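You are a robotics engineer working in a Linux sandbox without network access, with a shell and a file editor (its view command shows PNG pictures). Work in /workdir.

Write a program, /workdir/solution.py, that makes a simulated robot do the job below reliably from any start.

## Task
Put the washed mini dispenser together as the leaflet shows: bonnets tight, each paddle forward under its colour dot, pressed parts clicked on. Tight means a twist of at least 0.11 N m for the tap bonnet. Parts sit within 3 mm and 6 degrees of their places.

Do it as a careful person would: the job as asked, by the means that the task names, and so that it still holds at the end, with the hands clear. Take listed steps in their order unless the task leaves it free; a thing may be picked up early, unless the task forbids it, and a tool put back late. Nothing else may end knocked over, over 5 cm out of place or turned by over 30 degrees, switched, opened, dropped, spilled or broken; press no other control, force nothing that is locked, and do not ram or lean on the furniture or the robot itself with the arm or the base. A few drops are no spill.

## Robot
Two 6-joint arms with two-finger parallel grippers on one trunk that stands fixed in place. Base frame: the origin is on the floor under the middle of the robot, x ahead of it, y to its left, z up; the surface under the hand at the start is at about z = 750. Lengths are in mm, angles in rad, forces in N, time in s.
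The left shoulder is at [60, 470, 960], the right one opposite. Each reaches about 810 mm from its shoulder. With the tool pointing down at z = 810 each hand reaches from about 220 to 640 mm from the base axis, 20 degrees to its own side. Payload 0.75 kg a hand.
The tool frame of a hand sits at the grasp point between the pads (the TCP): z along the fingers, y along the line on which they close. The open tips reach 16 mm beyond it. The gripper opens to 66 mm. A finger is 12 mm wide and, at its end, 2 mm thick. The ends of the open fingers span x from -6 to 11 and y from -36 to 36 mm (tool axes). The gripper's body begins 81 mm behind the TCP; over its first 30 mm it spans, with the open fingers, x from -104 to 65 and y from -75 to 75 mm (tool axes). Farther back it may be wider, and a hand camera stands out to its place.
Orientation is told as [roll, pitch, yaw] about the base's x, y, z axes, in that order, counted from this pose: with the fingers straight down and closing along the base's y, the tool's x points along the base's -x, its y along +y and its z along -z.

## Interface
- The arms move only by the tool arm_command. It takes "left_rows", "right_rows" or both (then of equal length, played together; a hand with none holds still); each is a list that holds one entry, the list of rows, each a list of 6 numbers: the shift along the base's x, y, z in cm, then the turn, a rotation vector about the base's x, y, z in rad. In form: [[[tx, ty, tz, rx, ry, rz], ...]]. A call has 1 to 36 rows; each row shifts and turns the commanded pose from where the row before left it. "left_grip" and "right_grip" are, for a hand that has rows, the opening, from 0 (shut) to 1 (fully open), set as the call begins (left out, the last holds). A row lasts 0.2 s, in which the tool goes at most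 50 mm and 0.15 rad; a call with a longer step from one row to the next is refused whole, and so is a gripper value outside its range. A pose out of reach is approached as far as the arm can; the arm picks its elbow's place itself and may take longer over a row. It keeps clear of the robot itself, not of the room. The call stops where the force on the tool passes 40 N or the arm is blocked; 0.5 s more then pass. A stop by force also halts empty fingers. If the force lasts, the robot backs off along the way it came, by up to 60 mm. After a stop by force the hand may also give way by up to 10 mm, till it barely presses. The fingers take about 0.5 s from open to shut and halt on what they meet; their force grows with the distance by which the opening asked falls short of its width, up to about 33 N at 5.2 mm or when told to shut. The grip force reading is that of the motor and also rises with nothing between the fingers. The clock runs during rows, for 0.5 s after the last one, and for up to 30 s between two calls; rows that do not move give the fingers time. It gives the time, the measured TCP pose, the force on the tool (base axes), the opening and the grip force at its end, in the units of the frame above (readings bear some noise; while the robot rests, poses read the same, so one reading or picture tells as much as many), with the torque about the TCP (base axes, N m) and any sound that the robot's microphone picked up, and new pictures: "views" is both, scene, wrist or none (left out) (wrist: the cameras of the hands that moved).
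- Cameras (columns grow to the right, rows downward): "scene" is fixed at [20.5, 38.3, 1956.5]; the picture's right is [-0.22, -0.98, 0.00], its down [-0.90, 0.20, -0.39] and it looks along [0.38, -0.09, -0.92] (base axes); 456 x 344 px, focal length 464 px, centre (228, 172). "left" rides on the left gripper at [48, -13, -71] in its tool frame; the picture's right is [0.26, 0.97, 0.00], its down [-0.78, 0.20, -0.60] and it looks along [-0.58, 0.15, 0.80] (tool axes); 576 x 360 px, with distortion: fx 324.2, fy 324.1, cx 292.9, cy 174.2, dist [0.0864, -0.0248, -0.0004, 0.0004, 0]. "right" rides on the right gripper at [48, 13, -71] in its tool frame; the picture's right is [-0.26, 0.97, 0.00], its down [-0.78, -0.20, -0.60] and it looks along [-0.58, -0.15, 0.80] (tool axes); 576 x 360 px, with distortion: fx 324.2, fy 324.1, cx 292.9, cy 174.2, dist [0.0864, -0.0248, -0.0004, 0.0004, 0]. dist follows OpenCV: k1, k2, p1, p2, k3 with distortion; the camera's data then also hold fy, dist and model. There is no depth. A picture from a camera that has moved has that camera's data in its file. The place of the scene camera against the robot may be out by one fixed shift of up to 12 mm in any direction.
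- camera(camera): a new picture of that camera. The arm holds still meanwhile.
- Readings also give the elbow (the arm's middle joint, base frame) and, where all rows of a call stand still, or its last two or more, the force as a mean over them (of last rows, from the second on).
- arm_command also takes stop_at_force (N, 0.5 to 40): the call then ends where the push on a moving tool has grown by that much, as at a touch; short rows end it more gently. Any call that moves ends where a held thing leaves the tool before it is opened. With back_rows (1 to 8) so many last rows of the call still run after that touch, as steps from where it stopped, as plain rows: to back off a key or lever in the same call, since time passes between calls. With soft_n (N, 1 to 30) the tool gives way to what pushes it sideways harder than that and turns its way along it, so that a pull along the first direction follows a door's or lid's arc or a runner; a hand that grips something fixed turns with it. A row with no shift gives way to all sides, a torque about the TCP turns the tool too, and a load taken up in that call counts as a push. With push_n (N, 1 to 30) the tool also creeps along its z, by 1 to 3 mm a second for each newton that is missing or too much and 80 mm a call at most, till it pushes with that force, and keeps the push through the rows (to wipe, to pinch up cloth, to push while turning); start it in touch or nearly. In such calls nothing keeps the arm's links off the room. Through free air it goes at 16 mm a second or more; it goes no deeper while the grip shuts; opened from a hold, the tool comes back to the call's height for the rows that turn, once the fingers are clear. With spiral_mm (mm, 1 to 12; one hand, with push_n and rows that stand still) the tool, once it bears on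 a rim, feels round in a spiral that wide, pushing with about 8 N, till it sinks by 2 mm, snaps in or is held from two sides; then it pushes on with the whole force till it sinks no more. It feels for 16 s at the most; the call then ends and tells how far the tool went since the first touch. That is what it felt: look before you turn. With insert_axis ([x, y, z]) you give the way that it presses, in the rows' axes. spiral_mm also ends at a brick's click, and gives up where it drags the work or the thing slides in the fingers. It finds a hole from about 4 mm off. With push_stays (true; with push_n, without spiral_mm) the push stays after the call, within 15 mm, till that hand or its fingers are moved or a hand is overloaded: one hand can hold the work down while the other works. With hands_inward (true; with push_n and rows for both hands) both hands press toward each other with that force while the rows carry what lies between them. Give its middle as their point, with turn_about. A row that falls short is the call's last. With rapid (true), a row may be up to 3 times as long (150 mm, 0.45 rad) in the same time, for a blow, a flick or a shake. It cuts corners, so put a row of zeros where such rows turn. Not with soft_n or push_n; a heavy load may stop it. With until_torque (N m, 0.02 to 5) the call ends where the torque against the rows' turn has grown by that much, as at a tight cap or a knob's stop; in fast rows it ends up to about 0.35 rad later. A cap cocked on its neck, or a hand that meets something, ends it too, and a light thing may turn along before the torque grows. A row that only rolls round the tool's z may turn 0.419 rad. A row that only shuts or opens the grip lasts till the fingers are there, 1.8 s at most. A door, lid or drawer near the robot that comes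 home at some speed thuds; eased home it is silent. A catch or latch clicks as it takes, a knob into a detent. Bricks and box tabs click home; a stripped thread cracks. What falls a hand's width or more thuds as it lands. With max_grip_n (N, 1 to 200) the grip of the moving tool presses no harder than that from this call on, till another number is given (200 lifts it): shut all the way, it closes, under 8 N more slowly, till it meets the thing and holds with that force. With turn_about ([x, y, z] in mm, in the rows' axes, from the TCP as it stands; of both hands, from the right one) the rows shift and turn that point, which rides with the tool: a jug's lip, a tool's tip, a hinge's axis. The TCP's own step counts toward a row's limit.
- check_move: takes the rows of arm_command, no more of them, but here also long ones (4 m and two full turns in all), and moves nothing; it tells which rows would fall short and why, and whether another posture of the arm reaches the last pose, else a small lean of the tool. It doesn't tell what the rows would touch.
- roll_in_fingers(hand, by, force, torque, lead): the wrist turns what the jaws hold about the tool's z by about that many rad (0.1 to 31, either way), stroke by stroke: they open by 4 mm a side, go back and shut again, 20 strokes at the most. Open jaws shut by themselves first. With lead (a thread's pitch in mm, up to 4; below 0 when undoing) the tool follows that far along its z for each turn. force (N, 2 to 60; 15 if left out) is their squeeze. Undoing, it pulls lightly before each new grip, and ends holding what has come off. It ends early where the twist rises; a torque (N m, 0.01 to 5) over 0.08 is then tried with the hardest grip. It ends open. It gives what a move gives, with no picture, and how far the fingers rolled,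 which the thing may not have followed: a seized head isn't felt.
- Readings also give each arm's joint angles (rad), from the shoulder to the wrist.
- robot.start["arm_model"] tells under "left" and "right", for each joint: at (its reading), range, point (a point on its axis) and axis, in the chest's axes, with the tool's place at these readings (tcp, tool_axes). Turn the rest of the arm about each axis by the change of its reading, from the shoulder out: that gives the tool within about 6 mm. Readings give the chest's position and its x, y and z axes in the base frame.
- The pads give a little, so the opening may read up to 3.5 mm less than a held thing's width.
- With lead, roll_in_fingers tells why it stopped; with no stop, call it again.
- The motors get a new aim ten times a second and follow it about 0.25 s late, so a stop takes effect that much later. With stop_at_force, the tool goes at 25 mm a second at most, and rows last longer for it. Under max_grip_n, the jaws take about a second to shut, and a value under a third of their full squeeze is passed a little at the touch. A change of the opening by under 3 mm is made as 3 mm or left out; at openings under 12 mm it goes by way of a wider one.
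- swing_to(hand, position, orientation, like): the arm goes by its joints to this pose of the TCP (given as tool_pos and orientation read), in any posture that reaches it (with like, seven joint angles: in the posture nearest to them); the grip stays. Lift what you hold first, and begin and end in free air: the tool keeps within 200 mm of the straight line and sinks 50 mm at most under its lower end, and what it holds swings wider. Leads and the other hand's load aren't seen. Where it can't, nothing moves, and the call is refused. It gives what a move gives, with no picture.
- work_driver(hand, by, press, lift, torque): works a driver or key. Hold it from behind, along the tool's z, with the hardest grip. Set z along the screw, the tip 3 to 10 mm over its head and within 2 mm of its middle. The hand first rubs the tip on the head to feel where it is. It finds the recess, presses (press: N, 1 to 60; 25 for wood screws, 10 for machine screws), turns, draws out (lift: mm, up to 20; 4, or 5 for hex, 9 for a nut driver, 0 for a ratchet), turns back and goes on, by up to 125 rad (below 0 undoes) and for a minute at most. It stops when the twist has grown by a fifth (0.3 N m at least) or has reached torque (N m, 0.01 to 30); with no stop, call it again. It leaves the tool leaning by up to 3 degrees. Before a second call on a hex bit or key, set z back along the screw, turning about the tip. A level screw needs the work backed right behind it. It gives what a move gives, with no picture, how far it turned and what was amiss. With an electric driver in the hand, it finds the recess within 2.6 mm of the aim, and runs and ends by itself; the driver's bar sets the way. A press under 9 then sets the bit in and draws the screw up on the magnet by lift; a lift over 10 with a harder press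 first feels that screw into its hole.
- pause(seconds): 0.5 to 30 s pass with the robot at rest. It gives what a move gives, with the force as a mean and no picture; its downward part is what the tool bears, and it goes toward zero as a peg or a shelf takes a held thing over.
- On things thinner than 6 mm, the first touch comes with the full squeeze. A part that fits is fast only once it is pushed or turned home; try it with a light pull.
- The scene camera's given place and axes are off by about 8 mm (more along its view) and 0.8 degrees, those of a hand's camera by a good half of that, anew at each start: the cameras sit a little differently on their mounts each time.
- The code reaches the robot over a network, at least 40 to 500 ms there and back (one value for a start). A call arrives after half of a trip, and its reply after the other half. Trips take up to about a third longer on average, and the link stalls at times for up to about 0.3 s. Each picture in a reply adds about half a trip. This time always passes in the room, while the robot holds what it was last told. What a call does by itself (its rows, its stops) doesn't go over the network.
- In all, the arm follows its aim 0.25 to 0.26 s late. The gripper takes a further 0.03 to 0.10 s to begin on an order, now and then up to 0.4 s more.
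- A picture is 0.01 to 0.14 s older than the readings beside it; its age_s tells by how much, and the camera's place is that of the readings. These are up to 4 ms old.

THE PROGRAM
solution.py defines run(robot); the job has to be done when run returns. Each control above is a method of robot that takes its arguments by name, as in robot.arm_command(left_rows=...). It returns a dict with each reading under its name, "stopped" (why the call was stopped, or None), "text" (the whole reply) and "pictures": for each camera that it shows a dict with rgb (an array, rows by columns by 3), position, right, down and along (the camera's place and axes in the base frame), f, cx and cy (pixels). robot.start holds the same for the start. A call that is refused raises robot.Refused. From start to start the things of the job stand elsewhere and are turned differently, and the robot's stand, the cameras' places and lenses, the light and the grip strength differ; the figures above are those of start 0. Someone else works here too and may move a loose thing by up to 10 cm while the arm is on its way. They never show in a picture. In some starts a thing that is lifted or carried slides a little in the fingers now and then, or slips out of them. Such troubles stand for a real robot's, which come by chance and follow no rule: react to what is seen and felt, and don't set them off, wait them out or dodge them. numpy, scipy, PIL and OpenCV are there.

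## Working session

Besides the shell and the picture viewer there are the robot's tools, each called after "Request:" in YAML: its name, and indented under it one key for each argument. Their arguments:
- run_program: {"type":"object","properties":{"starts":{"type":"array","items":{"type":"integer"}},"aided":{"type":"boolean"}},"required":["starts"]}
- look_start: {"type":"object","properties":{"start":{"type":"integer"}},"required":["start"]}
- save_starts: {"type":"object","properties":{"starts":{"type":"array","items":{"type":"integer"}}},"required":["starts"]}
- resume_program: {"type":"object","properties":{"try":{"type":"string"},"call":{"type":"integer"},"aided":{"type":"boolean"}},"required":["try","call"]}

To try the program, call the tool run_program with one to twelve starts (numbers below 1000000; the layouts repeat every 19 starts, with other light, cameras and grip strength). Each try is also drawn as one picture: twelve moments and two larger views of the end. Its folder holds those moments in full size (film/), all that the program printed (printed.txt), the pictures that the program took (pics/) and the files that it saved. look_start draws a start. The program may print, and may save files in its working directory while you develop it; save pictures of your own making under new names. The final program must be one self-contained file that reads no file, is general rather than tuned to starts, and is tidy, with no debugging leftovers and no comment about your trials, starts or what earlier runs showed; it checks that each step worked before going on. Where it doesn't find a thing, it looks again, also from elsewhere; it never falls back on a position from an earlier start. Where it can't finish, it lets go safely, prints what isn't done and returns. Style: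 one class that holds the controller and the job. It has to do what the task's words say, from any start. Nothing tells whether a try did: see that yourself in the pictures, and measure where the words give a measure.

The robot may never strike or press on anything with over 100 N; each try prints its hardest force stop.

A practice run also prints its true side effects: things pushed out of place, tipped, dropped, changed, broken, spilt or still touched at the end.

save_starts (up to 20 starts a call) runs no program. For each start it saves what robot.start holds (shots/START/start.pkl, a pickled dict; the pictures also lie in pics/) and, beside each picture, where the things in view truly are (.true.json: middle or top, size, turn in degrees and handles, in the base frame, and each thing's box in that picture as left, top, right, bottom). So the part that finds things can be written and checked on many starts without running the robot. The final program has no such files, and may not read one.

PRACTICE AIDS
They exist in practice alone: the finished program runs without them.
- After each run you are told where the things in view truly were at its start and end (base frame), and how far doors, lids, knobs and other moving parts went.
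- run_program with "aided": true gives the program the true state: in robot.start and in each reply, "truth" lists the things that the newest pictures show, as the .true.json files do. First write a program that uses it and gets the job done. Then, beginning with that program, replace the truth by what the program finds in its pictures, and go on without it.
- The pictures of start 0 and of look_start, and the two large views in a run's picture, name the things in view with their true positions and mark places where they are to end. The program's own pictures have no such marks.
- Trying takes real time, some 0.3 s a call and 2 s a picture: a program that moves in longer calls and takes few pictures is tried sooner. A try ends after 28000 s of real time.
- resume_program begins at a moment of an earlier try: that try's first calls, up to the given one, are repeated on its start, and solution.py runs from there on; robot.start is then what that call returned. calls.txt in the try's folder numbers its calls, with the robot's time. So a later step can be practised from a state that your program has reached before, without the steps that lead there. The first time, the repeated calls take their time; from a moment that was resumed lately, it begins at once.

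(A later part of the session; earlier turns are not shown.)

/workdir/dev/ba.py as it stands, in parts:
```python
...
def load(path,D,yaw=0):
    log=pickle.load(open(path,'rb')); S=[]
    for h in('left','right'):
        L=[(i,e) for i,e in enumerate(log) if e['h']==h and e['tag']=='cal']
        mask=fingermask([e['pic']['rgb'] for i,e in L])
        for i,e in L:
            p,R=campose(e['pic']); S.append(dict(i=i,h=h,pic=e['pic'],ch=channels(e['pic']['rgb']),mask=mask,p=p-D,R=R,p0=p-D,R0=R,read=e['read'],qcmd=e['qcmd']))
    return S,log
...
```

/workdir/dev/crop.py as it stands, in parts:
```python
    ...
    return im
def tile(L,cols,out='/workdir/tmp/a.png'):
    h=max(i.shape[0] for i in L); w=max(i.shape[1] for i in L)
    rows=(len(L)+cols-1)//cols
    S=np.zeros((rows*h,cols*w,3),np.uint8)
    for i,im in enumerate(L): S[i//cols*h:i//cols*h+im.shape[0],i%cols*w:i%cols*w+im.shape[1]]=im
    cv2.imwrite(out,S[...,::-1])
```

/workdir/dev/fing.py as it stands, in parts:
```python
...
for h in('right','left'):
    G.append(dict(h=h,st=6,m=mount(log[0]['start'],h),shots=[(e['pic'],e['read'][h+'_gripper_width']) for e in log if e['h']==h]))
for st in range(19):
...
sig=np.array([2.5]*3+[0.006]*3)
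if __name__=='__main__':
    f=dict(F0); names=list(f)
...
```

```bash
mkdir -p /workdir/src && cd /workdir && cat > src/a_geo.py <<'E'
"""Puts the washed mini dispenser together as its leaflet shows.

Lengths are in mm, angles in rad, forces in N. A pose is a 4 x 4 matrix; a step between two poses is a shift
and a rotation vector. The hand cameras match the outlines of simple models of all things. One Kalman filter
holds where the things are, how they sit in the fingers, and how far the arms and cameras are from their readings.
"""
from itertools import product
from types import SimpleNamespace as Record

import cv2
import numpy as np
from numpy.linalg import inv, norm
from scipy.spatial import cKDTree
from scipy.spatial.transform import Rotation

DEG = np.pi / 180
UP = np.array([0.0, 0.0, 1.0])
TABLE = 750.0
TRAY_FLOOR = 754.0


# ---------------------------------------------------------------- poses and kinematics

SHOULDER = {"left": np.array([60.0, 470.0, 960.0]), "right": np.array([60.0, -470.0, 960.0])}
UPPER_ARM, ELBOW_SET, FOREARM, HAND = np.hypot(60, 300), np.arctan2(60, 300), 300.0, 200.0
JOINT_LOW = np.array([-2.9, -1.7, 0.42, -2.9, 0.3, -2.95])
JOINT_HIGH = np.array([2.9, 1.17, 2.9, 2.9, 2.15, 2.95])
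PLAY = np.array([3, 18, 9, 3, 5, 3]) * 1e-3  # how far each joint trails its command


def frame(position=(0, 0, 0), turn=(0, 0, 0)):
    pose = np.eye(4)
    pose[:3, :3], pose[:3, 3] = cv2.Rodrigues(np.array(turn, float))[0], position
    return pose


def spun(angle):
    return frame(turn=(0, 0, angle))


def raised(pose, height):
    return frame((0, 0, height)) @ pose


def nudged(pose, step):
    """The pose shifted, and turned about its own origin."""
    result = frame(pose[:3, 3] + step[:3], step[3:])
    result[:3, :3] = result[:3, :3] @ pose[:3, :3]
    return result


def step_to(start, end):
    return np.r_[end[:3, 3] - start[:3, 3], Rotation.from_matrix(end[:3, :3] @ start[:3, :3].T).as_rotvec()]


def carried(pose, points):
    return np.asarray(points, float) @ pose[..., :3, :3].swapaxes(-1, -2) + (
        pose[:3, 3] if pose.ndim == 2 else pose[:, None, :3, 3])


def unit(vectors):
    return vectors / (norm(vectors, axis=-1, keepdims=True) + 1e-12)


def heading(vector):
    return np.arctan2(vector[1], vector[0])


def slopes(function, at, step=1e-5):
    """Jacobian by differences."""
    value = function(at)
    return np.stack([(function(at + change) - value) / step for change in np.eye(len(at)) * step], -1)


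def forward(joints):
    """Tool poses and elbows, from the shoulder, for one row of joint angles or many."""
    q = np.atleast_2d(joints)
    elbow = Rotation.from_euler("ZY", np.c_[q[:, 0], q[:, 1] + ELBOW_SET]).apply(UPPER_ARM * UP)
    forearm = Rotation.from_euler("ZY", np.c_[q[:, 0], q[:, 1] + q[:, 2]])
    tool = np.tile(np.eye(4), (len(q), 1, 1))
    tool[:, :3, :3] = (forearm * Rotation.from_euler("ZYZ", q[:, 3:])).as_matrix()
    tool[:, :3, 3] = elbow + forearm.apply(FOREARM * UP) + HAND * tool[:, :3, 2]
    return (tool, elbow) if np.ndim(joints) == 2 else (tool[0], elbow[0])


def inverse(tools):
    """Joint angles, elbow up, for one tool pose or many; a stretched arm where they are out of reach."""
    tool = np.reshape(tools, (-1, 4, 4))
    x, y, z = (tool[:, :3, 3] - HAND * tool[:, :3, 2]).T
    bend = np.arccos(np.clip((x * x + y * y + z * z - UPPER_ARM ** 2 - FOREARM ** 2) / (2 * UPPER_ARM * FOREARM), -1, 1))
    lean = np.arctan2(np.hypot(x, y), z) - np.arctan2(FOREARM * np.sin(bend), UPPER_ARM + FOREARM * np.cos(bend))
    forearm = Rotation.from_euler("ZY", np.c_[np.arctan2(y, x), lean + bend]).as_matrix()
    w = forearm.swapaxes(1, 2) @ tool[:, :3, :3]
    q = np.c_[np.arctan2(y, x), lean - ELBOW_SET, bend + ELBOW_SET, np.arctan2(w[:, 1, 2], w[:, 0, 2]),
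              np.arccos(np.clip(w[:, 2, 2], -1, 1)), np.arctan2(w[:, 2, 1], -w[:, 2, 0])]
    return q if np.ndim(tools) == 3 else q[0]


def tool_axes(azimuth, lean):
    """Fingers down, but leaning so that they point a little toward the azimuth; the camera trails behind."""
    return spun(azimuth) @ frame(turn=(0, np.pi - lean, 0))


# ---------------------------------------------------------------- models

def ring(radius, z, long=0.0, wide=0.0, sides=32):
    """A level circle, or a rectangle with round corners whose straight parts span +-long and +-wide."""
    angle = (np.arange(sides) + 0.5) * 2 * np.pi / sides
    c, s = np.cos(angle), np.sin(angle)
    radius = max(radius, 0.02) * (1 + (np.pi / sides) ** 2 / 3)
    return np.c_[radius * c + long * np.sign(c), radius * s + wide * np.sign(s), np.full(sides, float(z))]


def loft(rings, pose=np.eye(4), marks=None, contour=True):
    """The skin over a run of rings: from the bottom outward, up the outside, and in again at the top.

    marks numbers the rings that show as edges (by default, those where the skin bends sharply); contour tells
    whether the solid's outline shows, too.
    """
    here = carried(pose, rings)
    along = np.roll(here, -1, 1)
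    normal = unit(np.cross(along[1:] - here[:-1], here[1:] - along[:-1]))
    faces = np.concatenate([np.stack([here[:-1], along[:-1], along[1:]], 2),
                            np.stack([here[:-1], along[1:], here[1:]], 2)]).reshape(-1, 3, 3)
    rounds = np.stack([here[1:-1], along[1:-1], normal[:-1], normal[1:]], 2)
    seams = np.stack([here[:-1], here[1:], np.roll(normal, 1, 1), normal], 2)
    edges = np.concatenate([rounds, seams]).reshape(-1, 4, 3)
    sharp = (edges[:, 2] * edges[:, 3]).sum(1) < 0.8
    if marks is not None:
        sharp = np.isin(np.arange(len(edges)) // here.shape[1] + 1, marks)
    keep = (sharp | contour) & (norm(edges[:, 1] - edges[:, 0], axis=1) > 0.05)
    area = norm(np.cross(faces[:, 1] - faces[:, 0], faces[:, 2] - faces[:, 0]), axis=1)
    return Record(faces=faces[area > 0.1], edges=edges[keep], sharp=sharp[keep])


def lathe(profile, at=(0, 0, 0), turn=(0, 0, 0), sides=32, **shown):
    """A solid of revolution, or a rounded box, from the arguments of its rings."""
    return loft([ring(*row, sides=sides) for row in profile], frame(at, turn), **shown)


def block(low, high, **shown):
    (x, y, z), middle = np.subtract(high, low) / 2, np.add(high, low) / 2
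    return lathe([(0, -z), (0, -z, x, y), (0, z, x, y), (0, z)], middle, sides=4, **shown)


def surface(faces, spacing):
    """Points all over these triangles, about this far apart."""
    area = norm(np.cross(faces[:, 1] - faces[:, 0], faces[:, 2] - faces[:, 0]), axis=1) / 2
    random, count = np.random.default_rng(0), int(8 * area.sum() / spacing ** 2)
    points = np.einsum("ni,nij->nj", random.dirichlet([1, 1, 1], count),
                       faces[random.choice(len(faces), count, p=area / area.sum())])
    points = np.vstack([faces.reshape(-1, 3), points])
    return points[np.unique(np.round(points / spacing), axis=0, return_index=True)[1]]


def model(*solids, spacing=3.0):
    shape = Record(**{key: np.concatenate([vars(solid)[key] for solid in solids]) for key in vars(solids[0])})
    shape.points = surface(shape.faces, spacing)
    shape.low, shape.high = shape.points.min(0), shape.points.max(0)
    return shape
E
cat > src/c_vis.py <<'E'


# ---------------------------------------------------------------- pictures

CONTRAST = np.array([[0.33, 0.33, 0.33], [1.0, -1.0, 0.0], [-0.4, -0.4, 0.8]], np.float32)


def prepare(picture):
    """A picture with what the matching needs: smooth colours, and how they change at two scales."""
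    rgb = picture["rgb"].astype(np.float32)
    view = Record(rgb=rgb, smooth=cv2.GaussianBlur(rgb, (0, 0), 0.6), dist=np.array(picture["dist"], float),
                  focal=np.array([picture["f"], picture["fy"]]), centre=np.array([picture["cx"], picture["cy"]]),
                  free=np.zeros(rgb.shape[:2], np.uint8), changes={})
    view.free[3:-3, 3:-3] = 1
    for blur in (1.2, 2.5):
        colours = cv2.GaussianBlur(np.log(rgb + 15), (0, 0), blur) @ CONTRAST.T
        dy, dx = np.gradient(colours * 2.5 * blur, axis=(0, 1))
        view.changes[blur] = np.dstack([(dx * dx - dy * dy).sum(2), 2 * (dx * dy).sum(2)])
    return view


def project(view, points):
    """Pixels of points given in the camera's frame."""
    flat = points[..., :2] / np.maximum(points[..., 2:], 1.0)
    r2 = np.minimum((flat ** 2).sum(-1, keepdims=True), 2.0)
    return flat * (1 + view.dist[0] * r2 + view.dist[1] * r2 * r2) * view.focal + view.centre


def sight(view, pixel):
    """The direction, in the camera's frame, that a pixel sees."""
    flat = (np.asarray(pixel, float) - view.centre) / view.focal
    for _ in range(5):
        flat = flat + (pixel - project(view, np.r_[flat, 1.0])) / view.focal
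    return unit(np.r_[flat, 1.0])


def lookup(image, pixels):
    column = np.clip(pixels[..., 0] + 0.5, 0, image.shape[1] - 1).astype(int)
    return image[np.clip(pixels[..., 1] + 0.5, 0, image.shape[0] - 1).astype(int), column]


def hidden(points, faces, slack=1.2):
    """Which points lie behind one of the triangles; all in the camera's frame."""
    if not len(points):
        return np.zeros(0, bool)
    faces = faces[(np.linalg.det(faces) < -1e-3) & (faces[:, :, 2].max(1) > 1)]
    flat, corners = points[:, :2] / points[:, 2:], faces[:, :, :2] / np.maximum(faces[:, :, 2:], 1e-3)
    faces = faces[((corners.max(1) > flat.min(0)) & (corners.min(1) < flat.max(0))).all(1)]
    shares = inv(faces.swapaxes(1, 2)).astype(np.float32) @ points.T.astype(np.float32)
    return ((shares.min(1) > -1e-5) & (shares.sum(1) > 1 + slack / norm(points, axis=1))).any(0)


def outline(view, shape, pose, blockers=(), count=300, spacing=3.0):
    """Points on the edges of a model that should show, and their directions; pose and result in the camera's frame."""
    start, end, before, after = shape.edges.swapaxes(0, 1)
    toward = inv(pose)[:3, 3] - start
    first, second = (toward * before).sum(1) > 0, (toward * after).sum(1) > 0
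    convex = (np.cross(before, after) * (end - start)).sum(1) > 0
    shown = np.where(first == second, first & shape.sharp, convex)
    start, end = carried(pose, start[shown]), carried(pose, end[shown])
    ahead = (start[:, 2] > 20) & (end[:, 2] > 20)
    start, end = start[ahead], end[ahead]
    length = np.r_[0, np.cumsum(np.minimum(norm(project(view, end) - project(view, start), axis=1), 300))]
    spacing = max(spacing, length[-1] / count / 2)
    where = np.interp(np.arange(spacing / 2, length[-1], spacing), length, np.arange(len(length)))
    index = where.astype(int)
    points = start[index] + (where - index)[:, None] * (end - start)[index]
    keep = lookup(view.free, project(view, points)) > 0
    keep[keep] = ~hidden(points[keep], np.concatenate([carried(pose, shape.faces), *blockers]))
    return points[keep], unit(end - start)[index][keep]


def across(view, points, directions):
    """Pixels of edge points, and the directions across the edge there."""
    pixels = project(view, points)
    along = unit(project(view, points + 0.1 * directions) - pixels)
    return pixels, along[:, ::-1] * [-1, 1]


def edginess(view, pixels, normals, blur):
    """From 0 to 1, how clearly the picture has an edge of that direction at those pixels."""
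    doubled = np.c_[normals[:, 0] ** 2 - normals[:, 1] ** 2, 2 * normals[:, 0] * normals[:, 1]].astype(np.float32)
    change = lookup(view.changes[blur], pixels)
    size = np.sqrt(np.hypot(change[..., 0], change[..., 1])) + 1e-6
    agreement = np.maximum((change * doubled).sum(-1) / size ** 2, 0)
    return np.where(lookup(view.free, pixels) > 0, agreement ** 2 * size / (size + 0.12), 0.12)


def nearest_edges(view, pixels, normals, reach):
    """How far along each normal the best edge lies, and its contrast."""
    steps = np.arange(-reach - 1, reach + 1.01, 0.5)
    sideways = normals[:, None, None, ::-1] * [-1, 1] * np.array([-1.0, 0.0, 1.0])[:, None]
    line = pixels[:, None] + steps[:, None] * normals[:, None]
    grid = (line[:, :, None] + sideways).reshape(len(pixels), -1, 2).astype(np.float32)
    colours = cv2.remap(view.smooth, grid, None, cv2.INTER_CUBIC).reshape(len(pixels), -1, 3, 3).mean(2)
    contrast = norm((colours[:, 2:] - colours[:, :-2]) @ CONTRAST.T, axis=2) / (colours.mean((1, 2)) + 15)[:, None]
    low, middle, high = contrast[:, :-2], contrast[:, 1:-1], contrast[:, 2:]
    peak = (middle >= low) & (middle >= high) & (lookup(view.free, line[:, 2:-2]) > 0)
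    merit = peak * np.sqrt(middle) * np.exp(-0.5 * (steps[2:-2] / (0.7 * reach)) ** 2)
    best = np.arange(len(pixels)), merit.argmax(1)
    fine = 0.25 * (low - high)[best] / np.minimum((low - 2 * middle + high)[best], -1e-9)
    return steps[2:-2][best[1]] + np.clip(fine, -0.5, 0.5), (middle * peak)[best]


def pixel_slopes(view, points, pose):
    """How the pixels of a model's points move with a step of its pose."""
    by_point = np.stack([(project(view, points + 0.01 * axis) - project(view, points)) / 0.01 for axis in np.eye(3)], -1)
    return np.concatenate([by_point, np.cross((points - pose[:3, 3])[:, None], by_point)], -1)


def match(view, shape, guess, doubt, blockers=()):
    """Fits a model to the picture, from a guess of its pose in the camera's frame and that guess's covariance.

    Gives the step from the guess, its covariance, and the share of the outline that the picture bears out.
    """
    step, random, root = np.zeros(6), np.random.default_rng(0), np.linalg.cholesky(doubt)
    points, directions = outline(view, shape, guess, blockers, count=150)
    if len(points) < 12:
        return None
    pixels, normals = across(view, points, directions)
    moves = pixel_slopes(view, points, guess) @ root
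    spread, tries = np.sqrt(np.median((moves ** 2).sum((1, 2)))), np.zeros((1, 6))
    for width in (w for w in (1.3, 0.5, 0.25, 0.12, 0.06) if w * spread > 0.7):
        tries = np.vstack([tries, tries[random.integers(len(tries), size=1500)] + width * random.normal(size=(1500, 6))])
        places = pixels + (tries @ moves.reshape(-1, 6).T).reshape(len(tries), -1, 2)
        merit = edginess(view, places, normals, 2.5 if width * spread > 3 else 1.2).mean(1)
        tries = tries[np.argsort(0.004 * (tries ** 2).sum(1) - merit)[:12]]
        step = root @ tries[0]
    for reach in (4.0, 3.0, 2.0, 1.5):
        pose = nudged(guess, step)
        points, directions = outline(view, shape, pose, blockers)
        if len(points) < 12:
            return None
        pixels, normals = across(view, points, directions)
        gap, contrast = nearest_edges(view, pixels, normals, reach)
        rows = np.einsum("ni,nij->nj", normals, pixel_slopes(view, points, pose))
        trust = contrast ** 2 / (contrast ** 2 + 0.04 ** 2) * min(1.0, 60 / len(points)) / 0.6 ** 2
        target = gap + rows @ step
        for _ in range(4):
            weight = trust / (1 + ((target - rows @ step) / (0.3 * reach)) ** 2)
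            cover = inv(inv(doubt) + rows.T @ (rows * weight[:, None]))
            step = cover @ rows.T @ (weight * target)
    found = (np.abs(target - rows @ step) < 1.0) & (contrast > 0.02)
    return Record(step=step, cover=cover, share=found.mean(), count=len(points), surprise=norm(inv(root) @ step))
E
cat > src/b_mod.py <<'E'


def finger(width, side, grown=0.0):
    """One finger in the tool's frame, with the jaws this far apart."""
    tip = np.array([[-1, 0, 15.7], [8.8, 0, 15.7], [8.8, 2.1, 15.7], [-1, 2.1, 15.7]])
    root = np.array([[-29, 7.6, -62], [20, 7.6, -62], [24.5, 35.5, -62], [-29, 35.5, -62]])
    back = root - [0, 0, 19]
    rings = np.array([np.tile(back.mean(0), (4, 1)), back, root, tip, np.tile(tip.mean(0), (4, 1))])
    rings = (rings + grown * np.array([[-1, -1, 1], [1, -1, 1], [1, 1, 1], [-1, 1, 1]]) + [0, width / 2, 0]) * [1, side, 1]
    return loft(rings[:, ::side])


def finger_edges(width):
    """The edges of the fingers that stand out against the room, as a model."""
    lines = np.array([[[-1.5, 0.14, 14.3], [-17, 4.36, -28.6]], [[0.5, 0, 15.7], [7.3, 0, 15.7]],
                      [[9.1, 2.7, 14.3], [14.9, 15.1, -14.6]]]) + [0, width / 2, 0]
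    lines = np.concatenate([lines, lines * [1, -1, 1]])
    edges = np.concatenate([lines, np.tile([0.0, 0.0, -1.0], (6, 2, 1))], 1)
    return Record(faces=np.zeros((0, 3, 3)), edges=edges, sharp=np.ones(6, bool))
E
python3 - <<'E'
import sys; sys.path.insert(0,'/workdir/dev')
exec(open('/workdir/src/a_geo.py').read())
import pickle
for st in (0,5):
  d=pickle.load(open(f'/workdir/shots/{st}/start.pkl','rb'))
  for h in('left','right'):
    T=np.eye(4); T[:3,:3]=Rotation.from_euler('xyz',d[h+'_orientation']).as_matrix()@np.diag([-1,1,-1]); T[:3,3]=np.array(d[h+'_tool_pos'])-SHOULDER[h]
    q=inverse(T); print(q.round(3),d[h+'_joint angles'],step_to(T,forward(q)[0]).round(4),forward(q)[1]+SHOULDER[h],d[h+'_elbow'])
print({k:v for k,v in d['pictures']['left'].items() if k!='rgb'})
print(tool_axes(0,0.3).round(2))
E
```

```text
[-1.099e+00  5.960e-01  6.910e-01  1.000e-03  1.867e+00 -1.096e+00] [1.098, 0.6, 0.0, 0.686, 0.0, 1.871, 1.094] [ 0.  0. -0. -0. -0. -0.] [ 159.18120672  275.81186236 1174.60208628] [159.0, 275.0, 1174.1]
[ 0.645 -0.087  1.288  0.     1.95   0.645] [0.646, -0.086, 0.0, 1.288, 0.002, 1.95, 0.644] [ 0.  0. -0.  0. -0. -0.] [  86.89399876 -449.77579697 1264.08501187] [86.7, -449.9, 1263.9]
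[ 0.003 -0.071  1.731  0.     1.49   0.003] [-0.002, -0.068, 0.0, 1.73, 0.0, 1.491, -0.003] [ 0.  0. -0.  0. -0.  0.] [  98.71755678  470.10324683 1263.48136703] [98.9, 470.2, 1262.9]
[ 0.618 -0.291  1.481 -0.002  1.957  0.617] [0.618, -0.288, 0.0, 1.48, 0.0, 1.957, 0.616] [ 0.  0. -0. -0. -0.  0.] [  36.72870506 -486.54238366 1264.60596904] [37.0, -486.1, 1265.0]
{'position': array([ 348.1,  458. , 1108.6]), 'right': array([-0.2567,  0.9664,  0.0032]), 'down': array([0.7808, 0.2054, 0.5901]), 'along': array([ 0.5697,  0.154 , -0.8073]), 'f': 324.2, 'cx': 292.9, 'cy': 174.2, 'fy': 324.1, 'dist': array([ 0.0864, -0.0248, -0.0004,  0.0004,  0.    ]), 'model': 'radial', 'age_s': 0.034}
[[-0.96  0.    0.3   0.  ]
 [ 0.    1.    0.    0.  ]
 [-0.3   0.   -0.96  0.  ]
 [ 0.    0.    0.    1.  ]]
```

```bash
cd /workdir && cat >> src/b_mod.py <<'E'


FACING = (0, -np.pi / 2, 0)  # turns a solid's axis toward the front of the dispenser
TANK = np.array([40.0, 0.0])
BOSS = np.array([100.0, -77.0])
TAPS = {"red": np.array([-90.9, 48.3]), "blue": np.array([-90.9, -48.3])}
DOTS = {colour: np.array([-45.3, tap[1], 204.5]) for colour, tap in TAPS.items()}
UNSEEN = {"marks": (), "contour": False}


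def dispenser_model():
    """Its origin is on the table under its middle; x runs from its front to its back."""
    solids = [
        lathe([(0, 0), (15, 0, 70, 85), (15, 222, 70, 85), (10, 227.7, 70, 85), (61.8, 227.7), (61.8, 172), (54, 165),
               (54, 150), (5, 150), (5, 163), (0, 163)], (*TANK, 0), sides=64, marks=(4,), contour=False),
        lathe([(0, 228), (5, 228), (5, 239), (0, 239)], (*BOSS, 0), **UNSEEN),
        block((-125.5, -87, 0), (-45, 87, 3), **UNSEEN), block((-60, -87, 0), (-44, 87, 30), **UNSEEN)]
    for (x, y), dot in zip(TAPS.values(), DOTS.values()):
        solids += [
            lathe([(0, 113), (4.5, 113), (6, 126), (13, 130), (13, 165.7), (9.5, 165.7), (9.5, 135), (0, 135)], (x, y, 0),
                  marks=(5,), contour=False),
            lathe([(0, 0), (15, 0), (15, 3), (9, 3), (9, 36), (0, 36)], (-45, y, 143), FACING, **UNSEEN),
            lathe([(0, -1), (6.7, -1), (6.7, 0), (0, 0)], dot, FACING, marks=(2,), contour=False),
            block((-123, np.sign(y) * 79.7 - 3, 0), (-60, np.sign(y) * 79.7 + 3, 14.2), **UNSEEN)]
    return model(*solids, spacing=4.0)
E
cat > src/d_est.py <<'E'


# ---------------------------------------------------------------- the controller and the job

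ARM_DOUBT = np.r_[np.array([1.2, 0.7, 0.5, 2.5, 1.8, 2.2]) * DEG, 7, 7, 3]
WOBBLE = np.r_[[0.5] * 3, [0.12 * DEG] * 3]  # what the arm's error model leaves over; it changes with the posture
MOUNT_DOUBT = np.r_[[4.0] * 3, [0.5 * DEG] * 3]


def doubts(xy, z, tilt, yaw):
    return np.array([xy, xy, z, tilt * DEG, tilt * DEG, yaw * DEG])


class Assembler:
    def __init__(self, robot):
        self.robot, self.reply = robot, robot.start
        self.state, self.cover, self.things = np.zeros(0), np.zeros((0, 0)), []
        self.left, self.right = self.add_arm("left"), self.add_arm("right")
        self.dispenser = self.add_thing("dispenser", dispenser_model())

    # ------------------------------------------------------------ the filter

    def add_unknowns(self, doubt):
        index = len(self.state) + np.arange(len(doubt))
        self.state, self.cover = np.pad(self.state, (0, len(doubt))), np.pad(self.cover, (0, len(doubt)))
        self.cover[index, index] = np.square(doubt)
        return index

    def add_arm(self, name):
        arm = Record(name=name, parent=None, anchor=None, index=self.add_unknowns(np.r_[ARM_DOUBT, 3, 3, 3, WOBBLE[3:]]),
                     held=None, joints=inverse(self.read_tool(name)), width=self.reply[name + "_gripper_width"])
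        self.state[arm.index[8]] = -8.0  # the arms hang a little lower than they read
        arm.aim, arm.trend = arm.joints.copy(), np.zeros(6)
        arm.camera = Record(parent=arm, index=self.add_unknowns(MOUNT_DOUBT),
                            anchor=inv(self.read_tool(name)) @ self.read_camera(name, self.reply["pictures"][name]))
        return arm

    def add_thing(self, name, shape):
        thing = Record(name=name, shape=shape, parent=None, anchor=None, index=self.add_unknowns(np.ones(6)))
        self.things.append(thing)
        return thing

    def read_tool(self, name):
        pose = frame(self.reply[name + "_tool_pos"] - SHOULDER[name])
        pose[:3, :3] = Rotation.from_euler("xyz", self.reply[name + "_orientation"]).as_matrix() * [-1, 1, -1]
        return pose

    @staticmethod
    def read_camera(name, picture):
        axes = Rotation.from_matrix(np.array([picture["right"], picture["down"], picture["along"]]).T)
        return frame(picture["position"] - SHOULDER[name], axes.as_rotvec())

    def put(self, thing, pose, doubt, parent=None):
        """Starts a thing's estimate anew, at a pose in its parent's frame."""
        thing.anchor, thing.parent = pose, parent
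        self.state[thing.index] = self.cover[thing.index] = self.cover[:, thing.index] = 0
        self.loosen(thing, doubt)

    def loosen(self, thing, doubt):
        self.cover[thing.index, thing.index] += np.square(doubt)

    def note_joints(self, arm, joints):
        """Takes a new reading; the farther the arm went, the less is known of its wobble."""
        kept, index = np.exp(-norm(joints - arm.joints) / 0.5), arm.index[9:]
        self.state[index] *= kept
        self.cover[index] *= kept
        self.cover[:, index] *= kept
        self.cover[index, index] += (1 - kept ** 2) * WOBBLE ** 2
        arm.joints = joints

    def where(self, thing, state=None):
        """The true pose of an arm's tool, a camera or a thing."""
        own = (self.state if state is None else state)[thing.index]
        if thing.anchor is None:
            return nudged(forward(thing.joints + own[:6])[0], own[9:] + np.r_[SHOULDER[thing.name] + own[6:9], 0, 0, 0])
        pose = nudged(thing.anchor, own)
        return pose if thing.parent is None else self.where(thing.parent, state) @ pose

    def seen_from(self, camera, thing):
        """A thing's pose in a camera's frame, and how that changes with the filter's state."""
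        index, links = set(), [camera, thing]
        for link in links:
            index.update(link.index)
            links += [link.parent] if link.parent else []
        index = sorted(index)

        def relative(values):
            state = self.state.copy()
            state[index] = values
            return inv(self.where(camera, state)) @ self.where(thing, state)

        pose, jacobian = relative(self.state[index]), np.zeros((6, len(self.state)))
        jacobian[:, index] = slopes(lambda values: step_to(pose, relative(values)), self.state[index])
        return pose, jacobian

    def observe(self, view, thing, least=0.5):
        """Matches one thing in a picture and, if it is there, learns from that. Gives the match or None."""
        guess, jacobian = self.seen_from(view.arm.camera, thing)
        doubt = jacobian @ self.cover @ jacobian.T + np.diag(doubts(0.03, 0.03, 0.02, 0.02) ** 2)
        fit = match(view, thing.shape, guess, doubt, self.blockers(view, thing))
        self.last_fit = fit
        if fit is None or fit.share < least or fit.surprise > 6:
            return None
        gain = self.cover @ jacobian.T @ inv(doubt)
        change = gain @ fit.step
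        self.state += change
        self.state += gain @ step_to(inv(self.where(view.arm.camera)) @ self.where(thing), nudged(guess, fit.step))
        self.cover += np.diag((0.03 * change) ** 2) - gain @ (doubt - fit.cover) @ gain.T
        self.cover = (self.cover + self.cover.T) / 2
        return fit

    def blockers(self, view, but):
        if but.parent is view.arm:
            return []
        into = inv(self.where(view.arm.camera))
        return [carried(into @ self.where(thing), thing.shape.faces) for thing in self.things
                if thing is not but and thing.anchor is not None]

    # ------------------------------------------------------------ looking

    def take_view(self, arm, picture):
        self.note_joints(arm, inverse(self.read_camera(arm.name, picture) @ inv(arm.camera.anchor)))
        view = prepare(picture)
        view.arm = arm
        return view

    def mask_fingers(self, view):
        into = inv(self.where(view.arm.camera)) @ self.where(view.arm)
        for side in (1, -1):
            corners = carried(into, finger(view.arm.width, side, 0.8).faces).reshape(-1, 3)
            cv2.fillConvexPoly(view.free, cv2.convexHull(project(view, corners[corners[:, 2] > 3]).astype(np.int32)), 0)

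    def calibrate_camera(self, view):
        """The fingers in a picture tell how the camera sits on the hand."""
        fingers = Record(parent=view.arm, anchor=np.eye(4), index=self.spare, shape=finger_edges(view.arm.width))
        return self.observe(view, fingers)
E
sed -i 's/        self.dispenser = self.add_thing("dispenser", dispenser_model())/&\n        self.spare = self.add_unknowns(doubts(0.1, 0.1, 0.05, 0.05))/' src/d_est.py
cat > dev/load.py <<'E'
import sys,glob,pickle,time,os
os.environ.setdefault('OMP_NUM_THREADS','1')
sys.path.insert(0,'/workdir/dev')
SRC=''.join(open(f).read() for f in sorted(glob.glob('/workdir/src/[a-y]_*.py')))
open('/workdir/tmp/all.py','w').write(SRC)
exec(compile(SRC,'/workdir/tmp/all.py','exec'))
np.set_printoptions(linewidth=200,suppress=True,precision=2)
DG=np.array([1,1,1,57.3,57.3,57.3])
def overlay(view,items,box=None,scale=2,rot=True,gain=True,dots=True):
    """items: (shape, pose in camera, blockers)"""
    im=view.rgb.copy()
    if box is None: box=(0,0,576,360)
    x0,y0,x1,y1=[int(v) for v in box]; x0=max(x0,0);y0=max(y0,0)
    im=im[y0:y1,x0:x1]
    if gain: im=255*np.clip(im/np.percentile(im,99.7),0,1)**0.85
    fr=view.free[y0:y1,x0:x1]; im[(fr==0)&(cv2.dilate(fr,np.ones((3,3)))>0)]=(255,160,0)
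    im=cv2.resize(im.astype(np.uint8),None,fx=scale,fy=scale,interpolation=cv2.INTER_CUBIC)
    for sh,T,bl in items:
        P,_=outline(view,sh,T,bl,count=900,spacing=max(7/scale,1.2))
        for u in project(view,P): cv2.circle(im,np.int32(((u-[x0,y0]+.5)*scale-.5)*16),13,(255,0,255),-1,cv2.LINE_AA,4)
    return np.ascontiguousarray(im[::-1,::-1]) if rot else im
def zoom(view,sh,T,bl=(),size=380,pad=1.25,show=True):
    u=project(view,carried(T,sh.points)); c=(u.min(0)+u.max(0))/2; h=max((u.max(0)-u.min(0)).max()/2*pad,14)
    return overlay(view,[(sh,T,bl)] if show else [],(*(c-h),*(c+h)),size/(2*h))
def tile(L,cols,out='/workdir/tmp/a.png',labels=None):
    h=max(i.shape[0] for i in L); w=max(i.shape[1] for i in L)
    S=np.zeros(((len(L)+cols-1)//cols*h,cols*w,3),np.uint8)
    for i,im in enumerate(L):
        S[i//cols*h:i//cols*h+im.shape[0],i%cols*w:i%cols*w+im.shape[1]]=im
        if labels: cv2.putText(S,str(labels[i]),(i%cols*w+4,i//cols*h+16),0,0.5,(255,255,0),1)
    cv2.imwrite(out,S[...,::-1])
E
cat > dev/t10.py <<'E'
exec(open('/workdir/dev/load.py').read())
st=int(sys.argv[1]); D={0:(501,-90,750),11:(451,-90,750)}[st]
log=pickle.load(open(f'/workdir/runs/005_start{st}/log.pkl','rb'))
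j=Assembler(Record(start=log[0]['start']))
j.put(j.dispenser,frame(D),doubts(.1,.1,.01,.01))
ims=[]
for arm in(j.right,j.left):
    v=j.take_view(arm,log[0]['start']['pictures'][arm.name]); f=j.calibrate_camera(v); print(arm.name,f and (f.share,f.count,f.surprise),j.state[arm.camera.index]*DG)
    j.mask_fingers(v); ims.append(overlay(v,[],scale=1))
for i,e in enumerate(log):
    if e['tag']!='cal': continue
    arm=getattr(j,e['h']); t=time.time(); v=j.take_view(arm,e['pic']); j.mask_fingers(v)
    ok=j.observe(v,j.dispenser); f=j.last_fit
    print(i,e['h'],bool(ok),f and (round(f.share,2),f.count,round(f.surprise,1),f.step*DG),round(time.time()-t,2))
    if i in(0,1,2,3,31,32,33): ims.append(overlay(v,[(j.dispenser.shape,j.seen_from(arm.camera,j.dispenser)[0],())],scale=1))
for arm in(j.right,j.left): print(j.state[arm.index[:6]]*57.3,j.state[arm.index[6:9]],j.state[arm.camera.index]*DG)
tile(ims,3); pickle.dump((j.state,j.cover),open(f'/workdir/dev/cal{st}.pkl','wb'))
E
python3 dev/t10.py 0
```

```text
right (np.float64(0.9907407407407407), 216, np.float64(1.3441430386928053)) [ 2.04 -0.42  2.41  0.13 -0.38  0.36]
left (np.float64(1.0), 223, np.float64(2.1402430356609243)) [-6.79  1.7   1.78  0.28 -0.1  -0.49]
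4 right True (np.float64(1.0), 100, np.float64(2.1), array([-13.59, -21.48,   0.67,   3.21,  -1.57,   1.46])) 0.13
5 right True (np.float64(1.0), 74, np.float64(0.7), array([-0.04,  0.82,  0.56, -0.09,  0.05, -0.02])) 0.09
6 right True (np.float64(0.97), 90, np.float64(0.9), array([ 0.1 ,  1.16,  0.38, -0.07, -0.08,  0.04])) 0.1
7 right True (np.float64(0.95), 61, np.float64(1.0), array([-0.21, -0.11, -0.35, -0.02,  0.06,  0.04])) 0.09
8 right True (np.float64(1.0), 77, np.float64(1.1), array([-0.52, -0.69, -0.15,  0.15, -0.04, -0.05])) 0.09
9 right True (np.float64(1.0), 83, np.float64(0.8), array([-0.38, -0.35, -0.46,  0.04, -0.1 ,  0.03])) 0.09
10 right True (np.float64(1.0), 83, np.float64(0.7), array([ 0.61, -0.15, -0.25,  0.04,  0.09,  0.09])) 0.08
11 right True (np.float64(1.0), 44, np.float64(1.0), array([ 0.41,  0.32,  0.34, -0.02,  0.01,  0.07])) 0.07
12 right True (np.float64(1.0), 114, np.float64(1.0), array([ 0.14, -0.56, -0.09,  0.05,  0.06, -0.07])) 0.09
13 right True (np.float64(1.0), 46, np.float64(0.5), array([-0.17,  0.01, -0.02,  0.01, -0.02,  0.05])) 0.08
14 right True (np.float64(1.0), 33, np.float64(1.1), array([-0.33,  0.63, -0.06, -0.03, -0.03,  0.02])) 0.07
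15 right True (np.float64(1.0), 27, np.float64(0.9), array([ 0.52, -0.08, -0.18, -0.01,  0.02,  0.02])) 0.07
16 right True (np.float64(1.0), 104, np.float64(1.3), array([ 0.41, -0.79, -0.46,  0.14,  0.08, -0.01])) 0.08
17 right True (np.float64(1.0), 58, np.float64(0.9), array([ 0.06,  0.36,  0.24, -0.01, -0.03,  0.04])) 0.07
18 right True (np.float64(1.0), 50, np.float64(0.7), array([-0.31, -0.05,  0.05, -0.02,  0.  ,  0.02])) 0.08
19 right True (np.float64(0.99), 96, np.float64(1.1), array([-0.45,  0.33,  0.33, -0.05,  0.03, -0.04])) 0.08
20 right True (np.float64(1.0), 54, np.float64(0.5), array([-0.26,  0.1 , -0.24, -0.02, -0.06, -0.  ])) 0.06
21 right True (np.float64(0.94), 32, np.float64(1.2), array([ 0.81,  0.03, -0.15, -0.03,  0.08, -0.02])) 0.07
22 right True (np.float64(1.0), 44, np.float64(0.4), array([-0.09, -0.05,  0.11,  0.02,  0.01,  0.02])) 0.06
23 right True (np.float64(1.0), 74, np.float64(1.1), array([-0.6 , -0.14, -0.11,  0.01,  0.01, -0.11])) 0.06
24 right True (np.float64(1.0), 81, np.float64(0.4), array([ 0.1 ,  0.05, -0.02,  0.01, -0.01, -0.01])) 0.07
25 right True (np.float64(1.0), 86, np.float64(0.5), array([-0.2 ,  0.08,  0.13, -0.01,  0.01, -0.04])) 0.07
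26 right True (np.float64(1.0), 84, np.float64(0.4), array([ 0.01,  0.02, -0.19,  0.03,  0.01,  0.  ])) 0.06
27 right True (np.float64(1.0), 83, np.float64(0.4), array([-0.  , -0.01,  0.1 , -0.02,  0.02,  0.01])) 0.07
28 right True (np.float64(1.0), 71, np.float64(0.8), array([-0.31,  0.27,  0.01,  0.03, -0.03,  0.  ])) 0.07
29 right True (np.float64(0.94), 83, np.float64(1.0), array([ 0.82, -0.24, -0.08,  0.04,  0.08,  0.02])) 0.06
30 right True (np.float64(1.0), 34, np.float64(1.2), array([ 0.17,  0.92,  0.18, -0.1 ,  0.01, -0.01])) 0.07
31 right True (np.float64(0.8), 65, np.float64(1.8), array([-0.3 ,  0.29,  0.52, -0.2 , -0.07,  0.04])) 0.07
32 right True (np.float64(0.98), 49, np.float64(0.7), array([-0.47, -0.18, -0.09,  0.04, -0.03,  0.01])) 0.07
33 right True (np.float64(1.0), 44, np.float64(0.9), array([ 0.27, -0.14, -0.3 , -0.01,  0.03,  0.04])) 0.07
34 right True (np.float64(1.0), 110, np.float64(0.9), array([ 0.16, -0.51, -0.14,  0.05,  0.  , -0.04])) 0.08
35 right True (np.float64(1.0), 64, np.float64(1.3), array([-0.43, -0.71, -0.17,  0.08, -0.01,  0.04])) 0.08
36 right True (np.float64(1.0), 80, np.float64(0.8), array([ 0.01, -0.39, -0.08,  0.06, -0.04,  0.02])) 0.08
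37 right True (np.float64(1.0), 82, np.float64(0.7), array([-0.12, -0.17, -0.34,  0.01, -0.05, -0.01])) 0.07
38 right True (np.float64(1.0), 76, np.float64(0.8), array([-0.22,  0.23, -0.24, -0.05, -0.02,  0.02])) 0.08
39 right True (np.float64(1.0), 58, np.float64(0.6), array([-0.04,  0.13,  0.29,  0.  , -0.  , -0.  ])) 0.08
40 right True (np.float64(1.0), 78, np.float64(0.7), array([-0.16, -0.45, -0.08,  0.03, -0.03,  0.  ])) 0.07
41 right True (np.float64(1.0), 114, np.float64(0.8), array([ 0.13, -0.22, -0.17,  0.  ,  0.03, -0.05])) 0.08
42 right True (np.float64(1.0), 114, np.float64(0.6), array([ 0.01,  0.11, -0.18,  0.01,  0.04, -0.01])) 0.09
43 right True (np.float64(1.0), 57, np.float64(1.0), array([ 0.29,  0.01, -0.07,  0.02,  0.02, -0.1 ])) 0.07
44 right True (np.float64(1.0), 71, np.float64(0.7), array([-0.3 , -0.35, -0.2 ,  0.02, -0.05,  0.02])) 0.07
45 right True (np.float64(1.0), 120, np.float64(1.3), array([ 0.39, -0.58, -0.43,  0.05,  0.05, -0.05])) 0.08
46 right True (np.float64(1.0), 82, np.float64(0.5), array([-0.02,  0.  , -0.07, -0.01,  0.03,  0.01])) 0.08
47 right True (np.float64(1.0), 42, np.float64(1.5), array([ 0.19, -0.93, -0.51,  0.1 ,  0.02, -0.06])) 0.07
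48 left True (np.float64(0.98), 45, np.float64(0.9), array([-6.36,  2.04,  4.18, -0.55, -0.46,  0.92])) 0.08
49 left True (np.float64(1.0), 80, np.float64(1.4), array([ 0.02,  1.17,  0.48, -0.18,  0.08,  0.21])) 0.08
50 left True (np.float64(1.0), 80, np.float64(1.4), array([ 1.24, -0.49,  0.23,  0.09,  0.11, -0.01])) 0.08
51 left True (np.float64(1.0), 92, np.float64(0.9), array([-0.51, -0.49,  0.38,  0.08, -0.1 , -0.05])) 0.09
52 left True (np.float64(1.0), 49, np.float64(0.6), array([-0.03,  0.15, -0.23, -0.03,  0.02, -0.02])) 0.07
53 left True (np.float64(1.0), 86, np.float64(0.6), array([-0.33,  0.26,  0.26, -0.02, -0.04, -0.01])) 0.08
54 left True (np.float64(1.0), 94, np.float64(1.0), array([-0.71,  0.26, -0.  , -0.04, -0.04, -0.  ])) 0.09
55 left True (np.float64(1.0), 91, np.float64(0.8), array([ 0.13, -0.45, -0.1 ,  0.04,  0.04,  0.06])) 0.09
56 left True (np.float64(1.0), 70, np.float64(0.8), array([-0.45,  0.18,  0.13,  0.02, -0.02, -0.04])) 0.08
57 left True (np.float64(1.0), 93, np.float64(0.8), array([ 0.16, -0.18,  0.18,  0.03,  0.01, -0.03])) 0.08
58 left True (np.float64(0.98), 96, np.float64(0.9), array([-0.31,  0.4 , -0.07, -0.04, -0.03, -0.01])) 0.08
59 left True (np.float64(1.0), 65, np.float64(0.8), array([ 0.03, -0.29,  0.06,  0.04, -0.05, -0.02])) 0.08
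60 left True (np.float64(0.98), 50, np.float64(1.1), array([-0.18,  0.6 , -0.08, -0.05,  0.02, -0.  ])) 0.07
61 left True (np.float64(1.0), 62, np.float64(0.9), array([-0.63,  0.2 ,  0.07,  0.01, -0.09, -0.01])) 0.08
[ 0.87 -0.39 -0.2  -2.79 -1.23 -2.37] [-5.86  2.33 -7.72] [ 2.06 -0.18  2.63  0.21 -0.54  0.43]
[ 0.22 -0.67  0.08 -0.83  1.26 -0.34] [ 4.62  1.14 -8.61] [-6.74  1.59  1.92  0.19 -0.19 -0.53]
```

```bash
cd /workdir && cat > dev/m1.py <<'E'
exec(open('/workdir/dev/load.py').read())
def views(path='/workdir/runs/004_start0/log.pkl'):
    log=pickle.load(open(path,'rb'))
    j=Assembler(Record(start=pickle.load(open('/workdir/runs/005_start0/log.pkl','rb'))[0]['start']))
    j.put(j.dispenser,frame((501,-90,750)),doubts(.1,.1,.01,.01)); s,c=pickle.load(open('/workdir/dev/cal0.pkl','rb'))
    n=len(s); j.state[:n]=s; j.cover[:n,:n]=c
    V=[]
    for i,e in enumerate(log):
        arm=getattr(j,e['h']); v=j.take_view(arm,e['pic']); j.mask_fingers(v)
        if i<10: f=j.observe(v,j.dispenser); print(i,f and (f.share,f.count,f.step*DG))
        v.T=j.where(arm.camera); v.i=i; V.append(v)
    return j,V
if __name__=='__main__':
    j,V=views()
    sh=j.dispenser.shape
    import re
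    src=SRC[SRC.index('def dispenser_model'):SRC.index('return model(*solids, spacing=4.0)')+40].split('\n\n\n')[0].replace(', **UNSEEN','').replace(', marks=(4,), contour=False','').replace('marks=(5,), contour=False','')
    exec(src); sh=dispenser_model(); D=frame((501,-90,750))
    tile([overlay(V[i],[(sh,inv(V[i].T)@D,())],b,2.2) for i,b in((3,(160,0,510,330)),(7,(160,20,510,350)),(8,(100,20,400,330)),(9,(100,0,400,330)))],2)
    pickle.dump([(v.T,v.free) for v in V],open('/workdir/dev/v4.pkl','wb'))
E
python3 dev/m1.py
```

```text
0 (np.float64(1.0), 80, array([ 0.17,  0.02,  0.26,  0.01,  0.05, -0.02]))
1 (np.float64(1.0), 16, array([ 0.34,  0.57,  0.14, -0.06,  0.03, -0.01]))
2 (np.float64(1.0), 48, array([ 0.6 , -0.24, -0.06,  0.01,  0.01,  0.08]))
3 (np.float64(1.0), 63, array([-0.07, -0.02, -0.59,  0.03, -0.08,  0.01]))
4 (np.float64(1.0), 61, array([-0.3 , -0.21, -0.49,  0.07, -0.06, -0.01]))
5 (np.float64(1.0), 109, array([-0.51, -1.84, -0.42,  0.14, -0.02, -0.06]))
6 (np.float64(1.0), 109, array([-0.07, -0.14, -0.02,  0.  , -0.  , -0.01]))
7 (np.float64(1.0), 94, array([-0.38, -1.42, -0.51,  0.07,  0.02, -0.06]))
8 (np.float64(0.967741935483871), 31, array([-0.65, -0.37, -0.37, -0.06, -0.11,  0.06]))
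9 None
```

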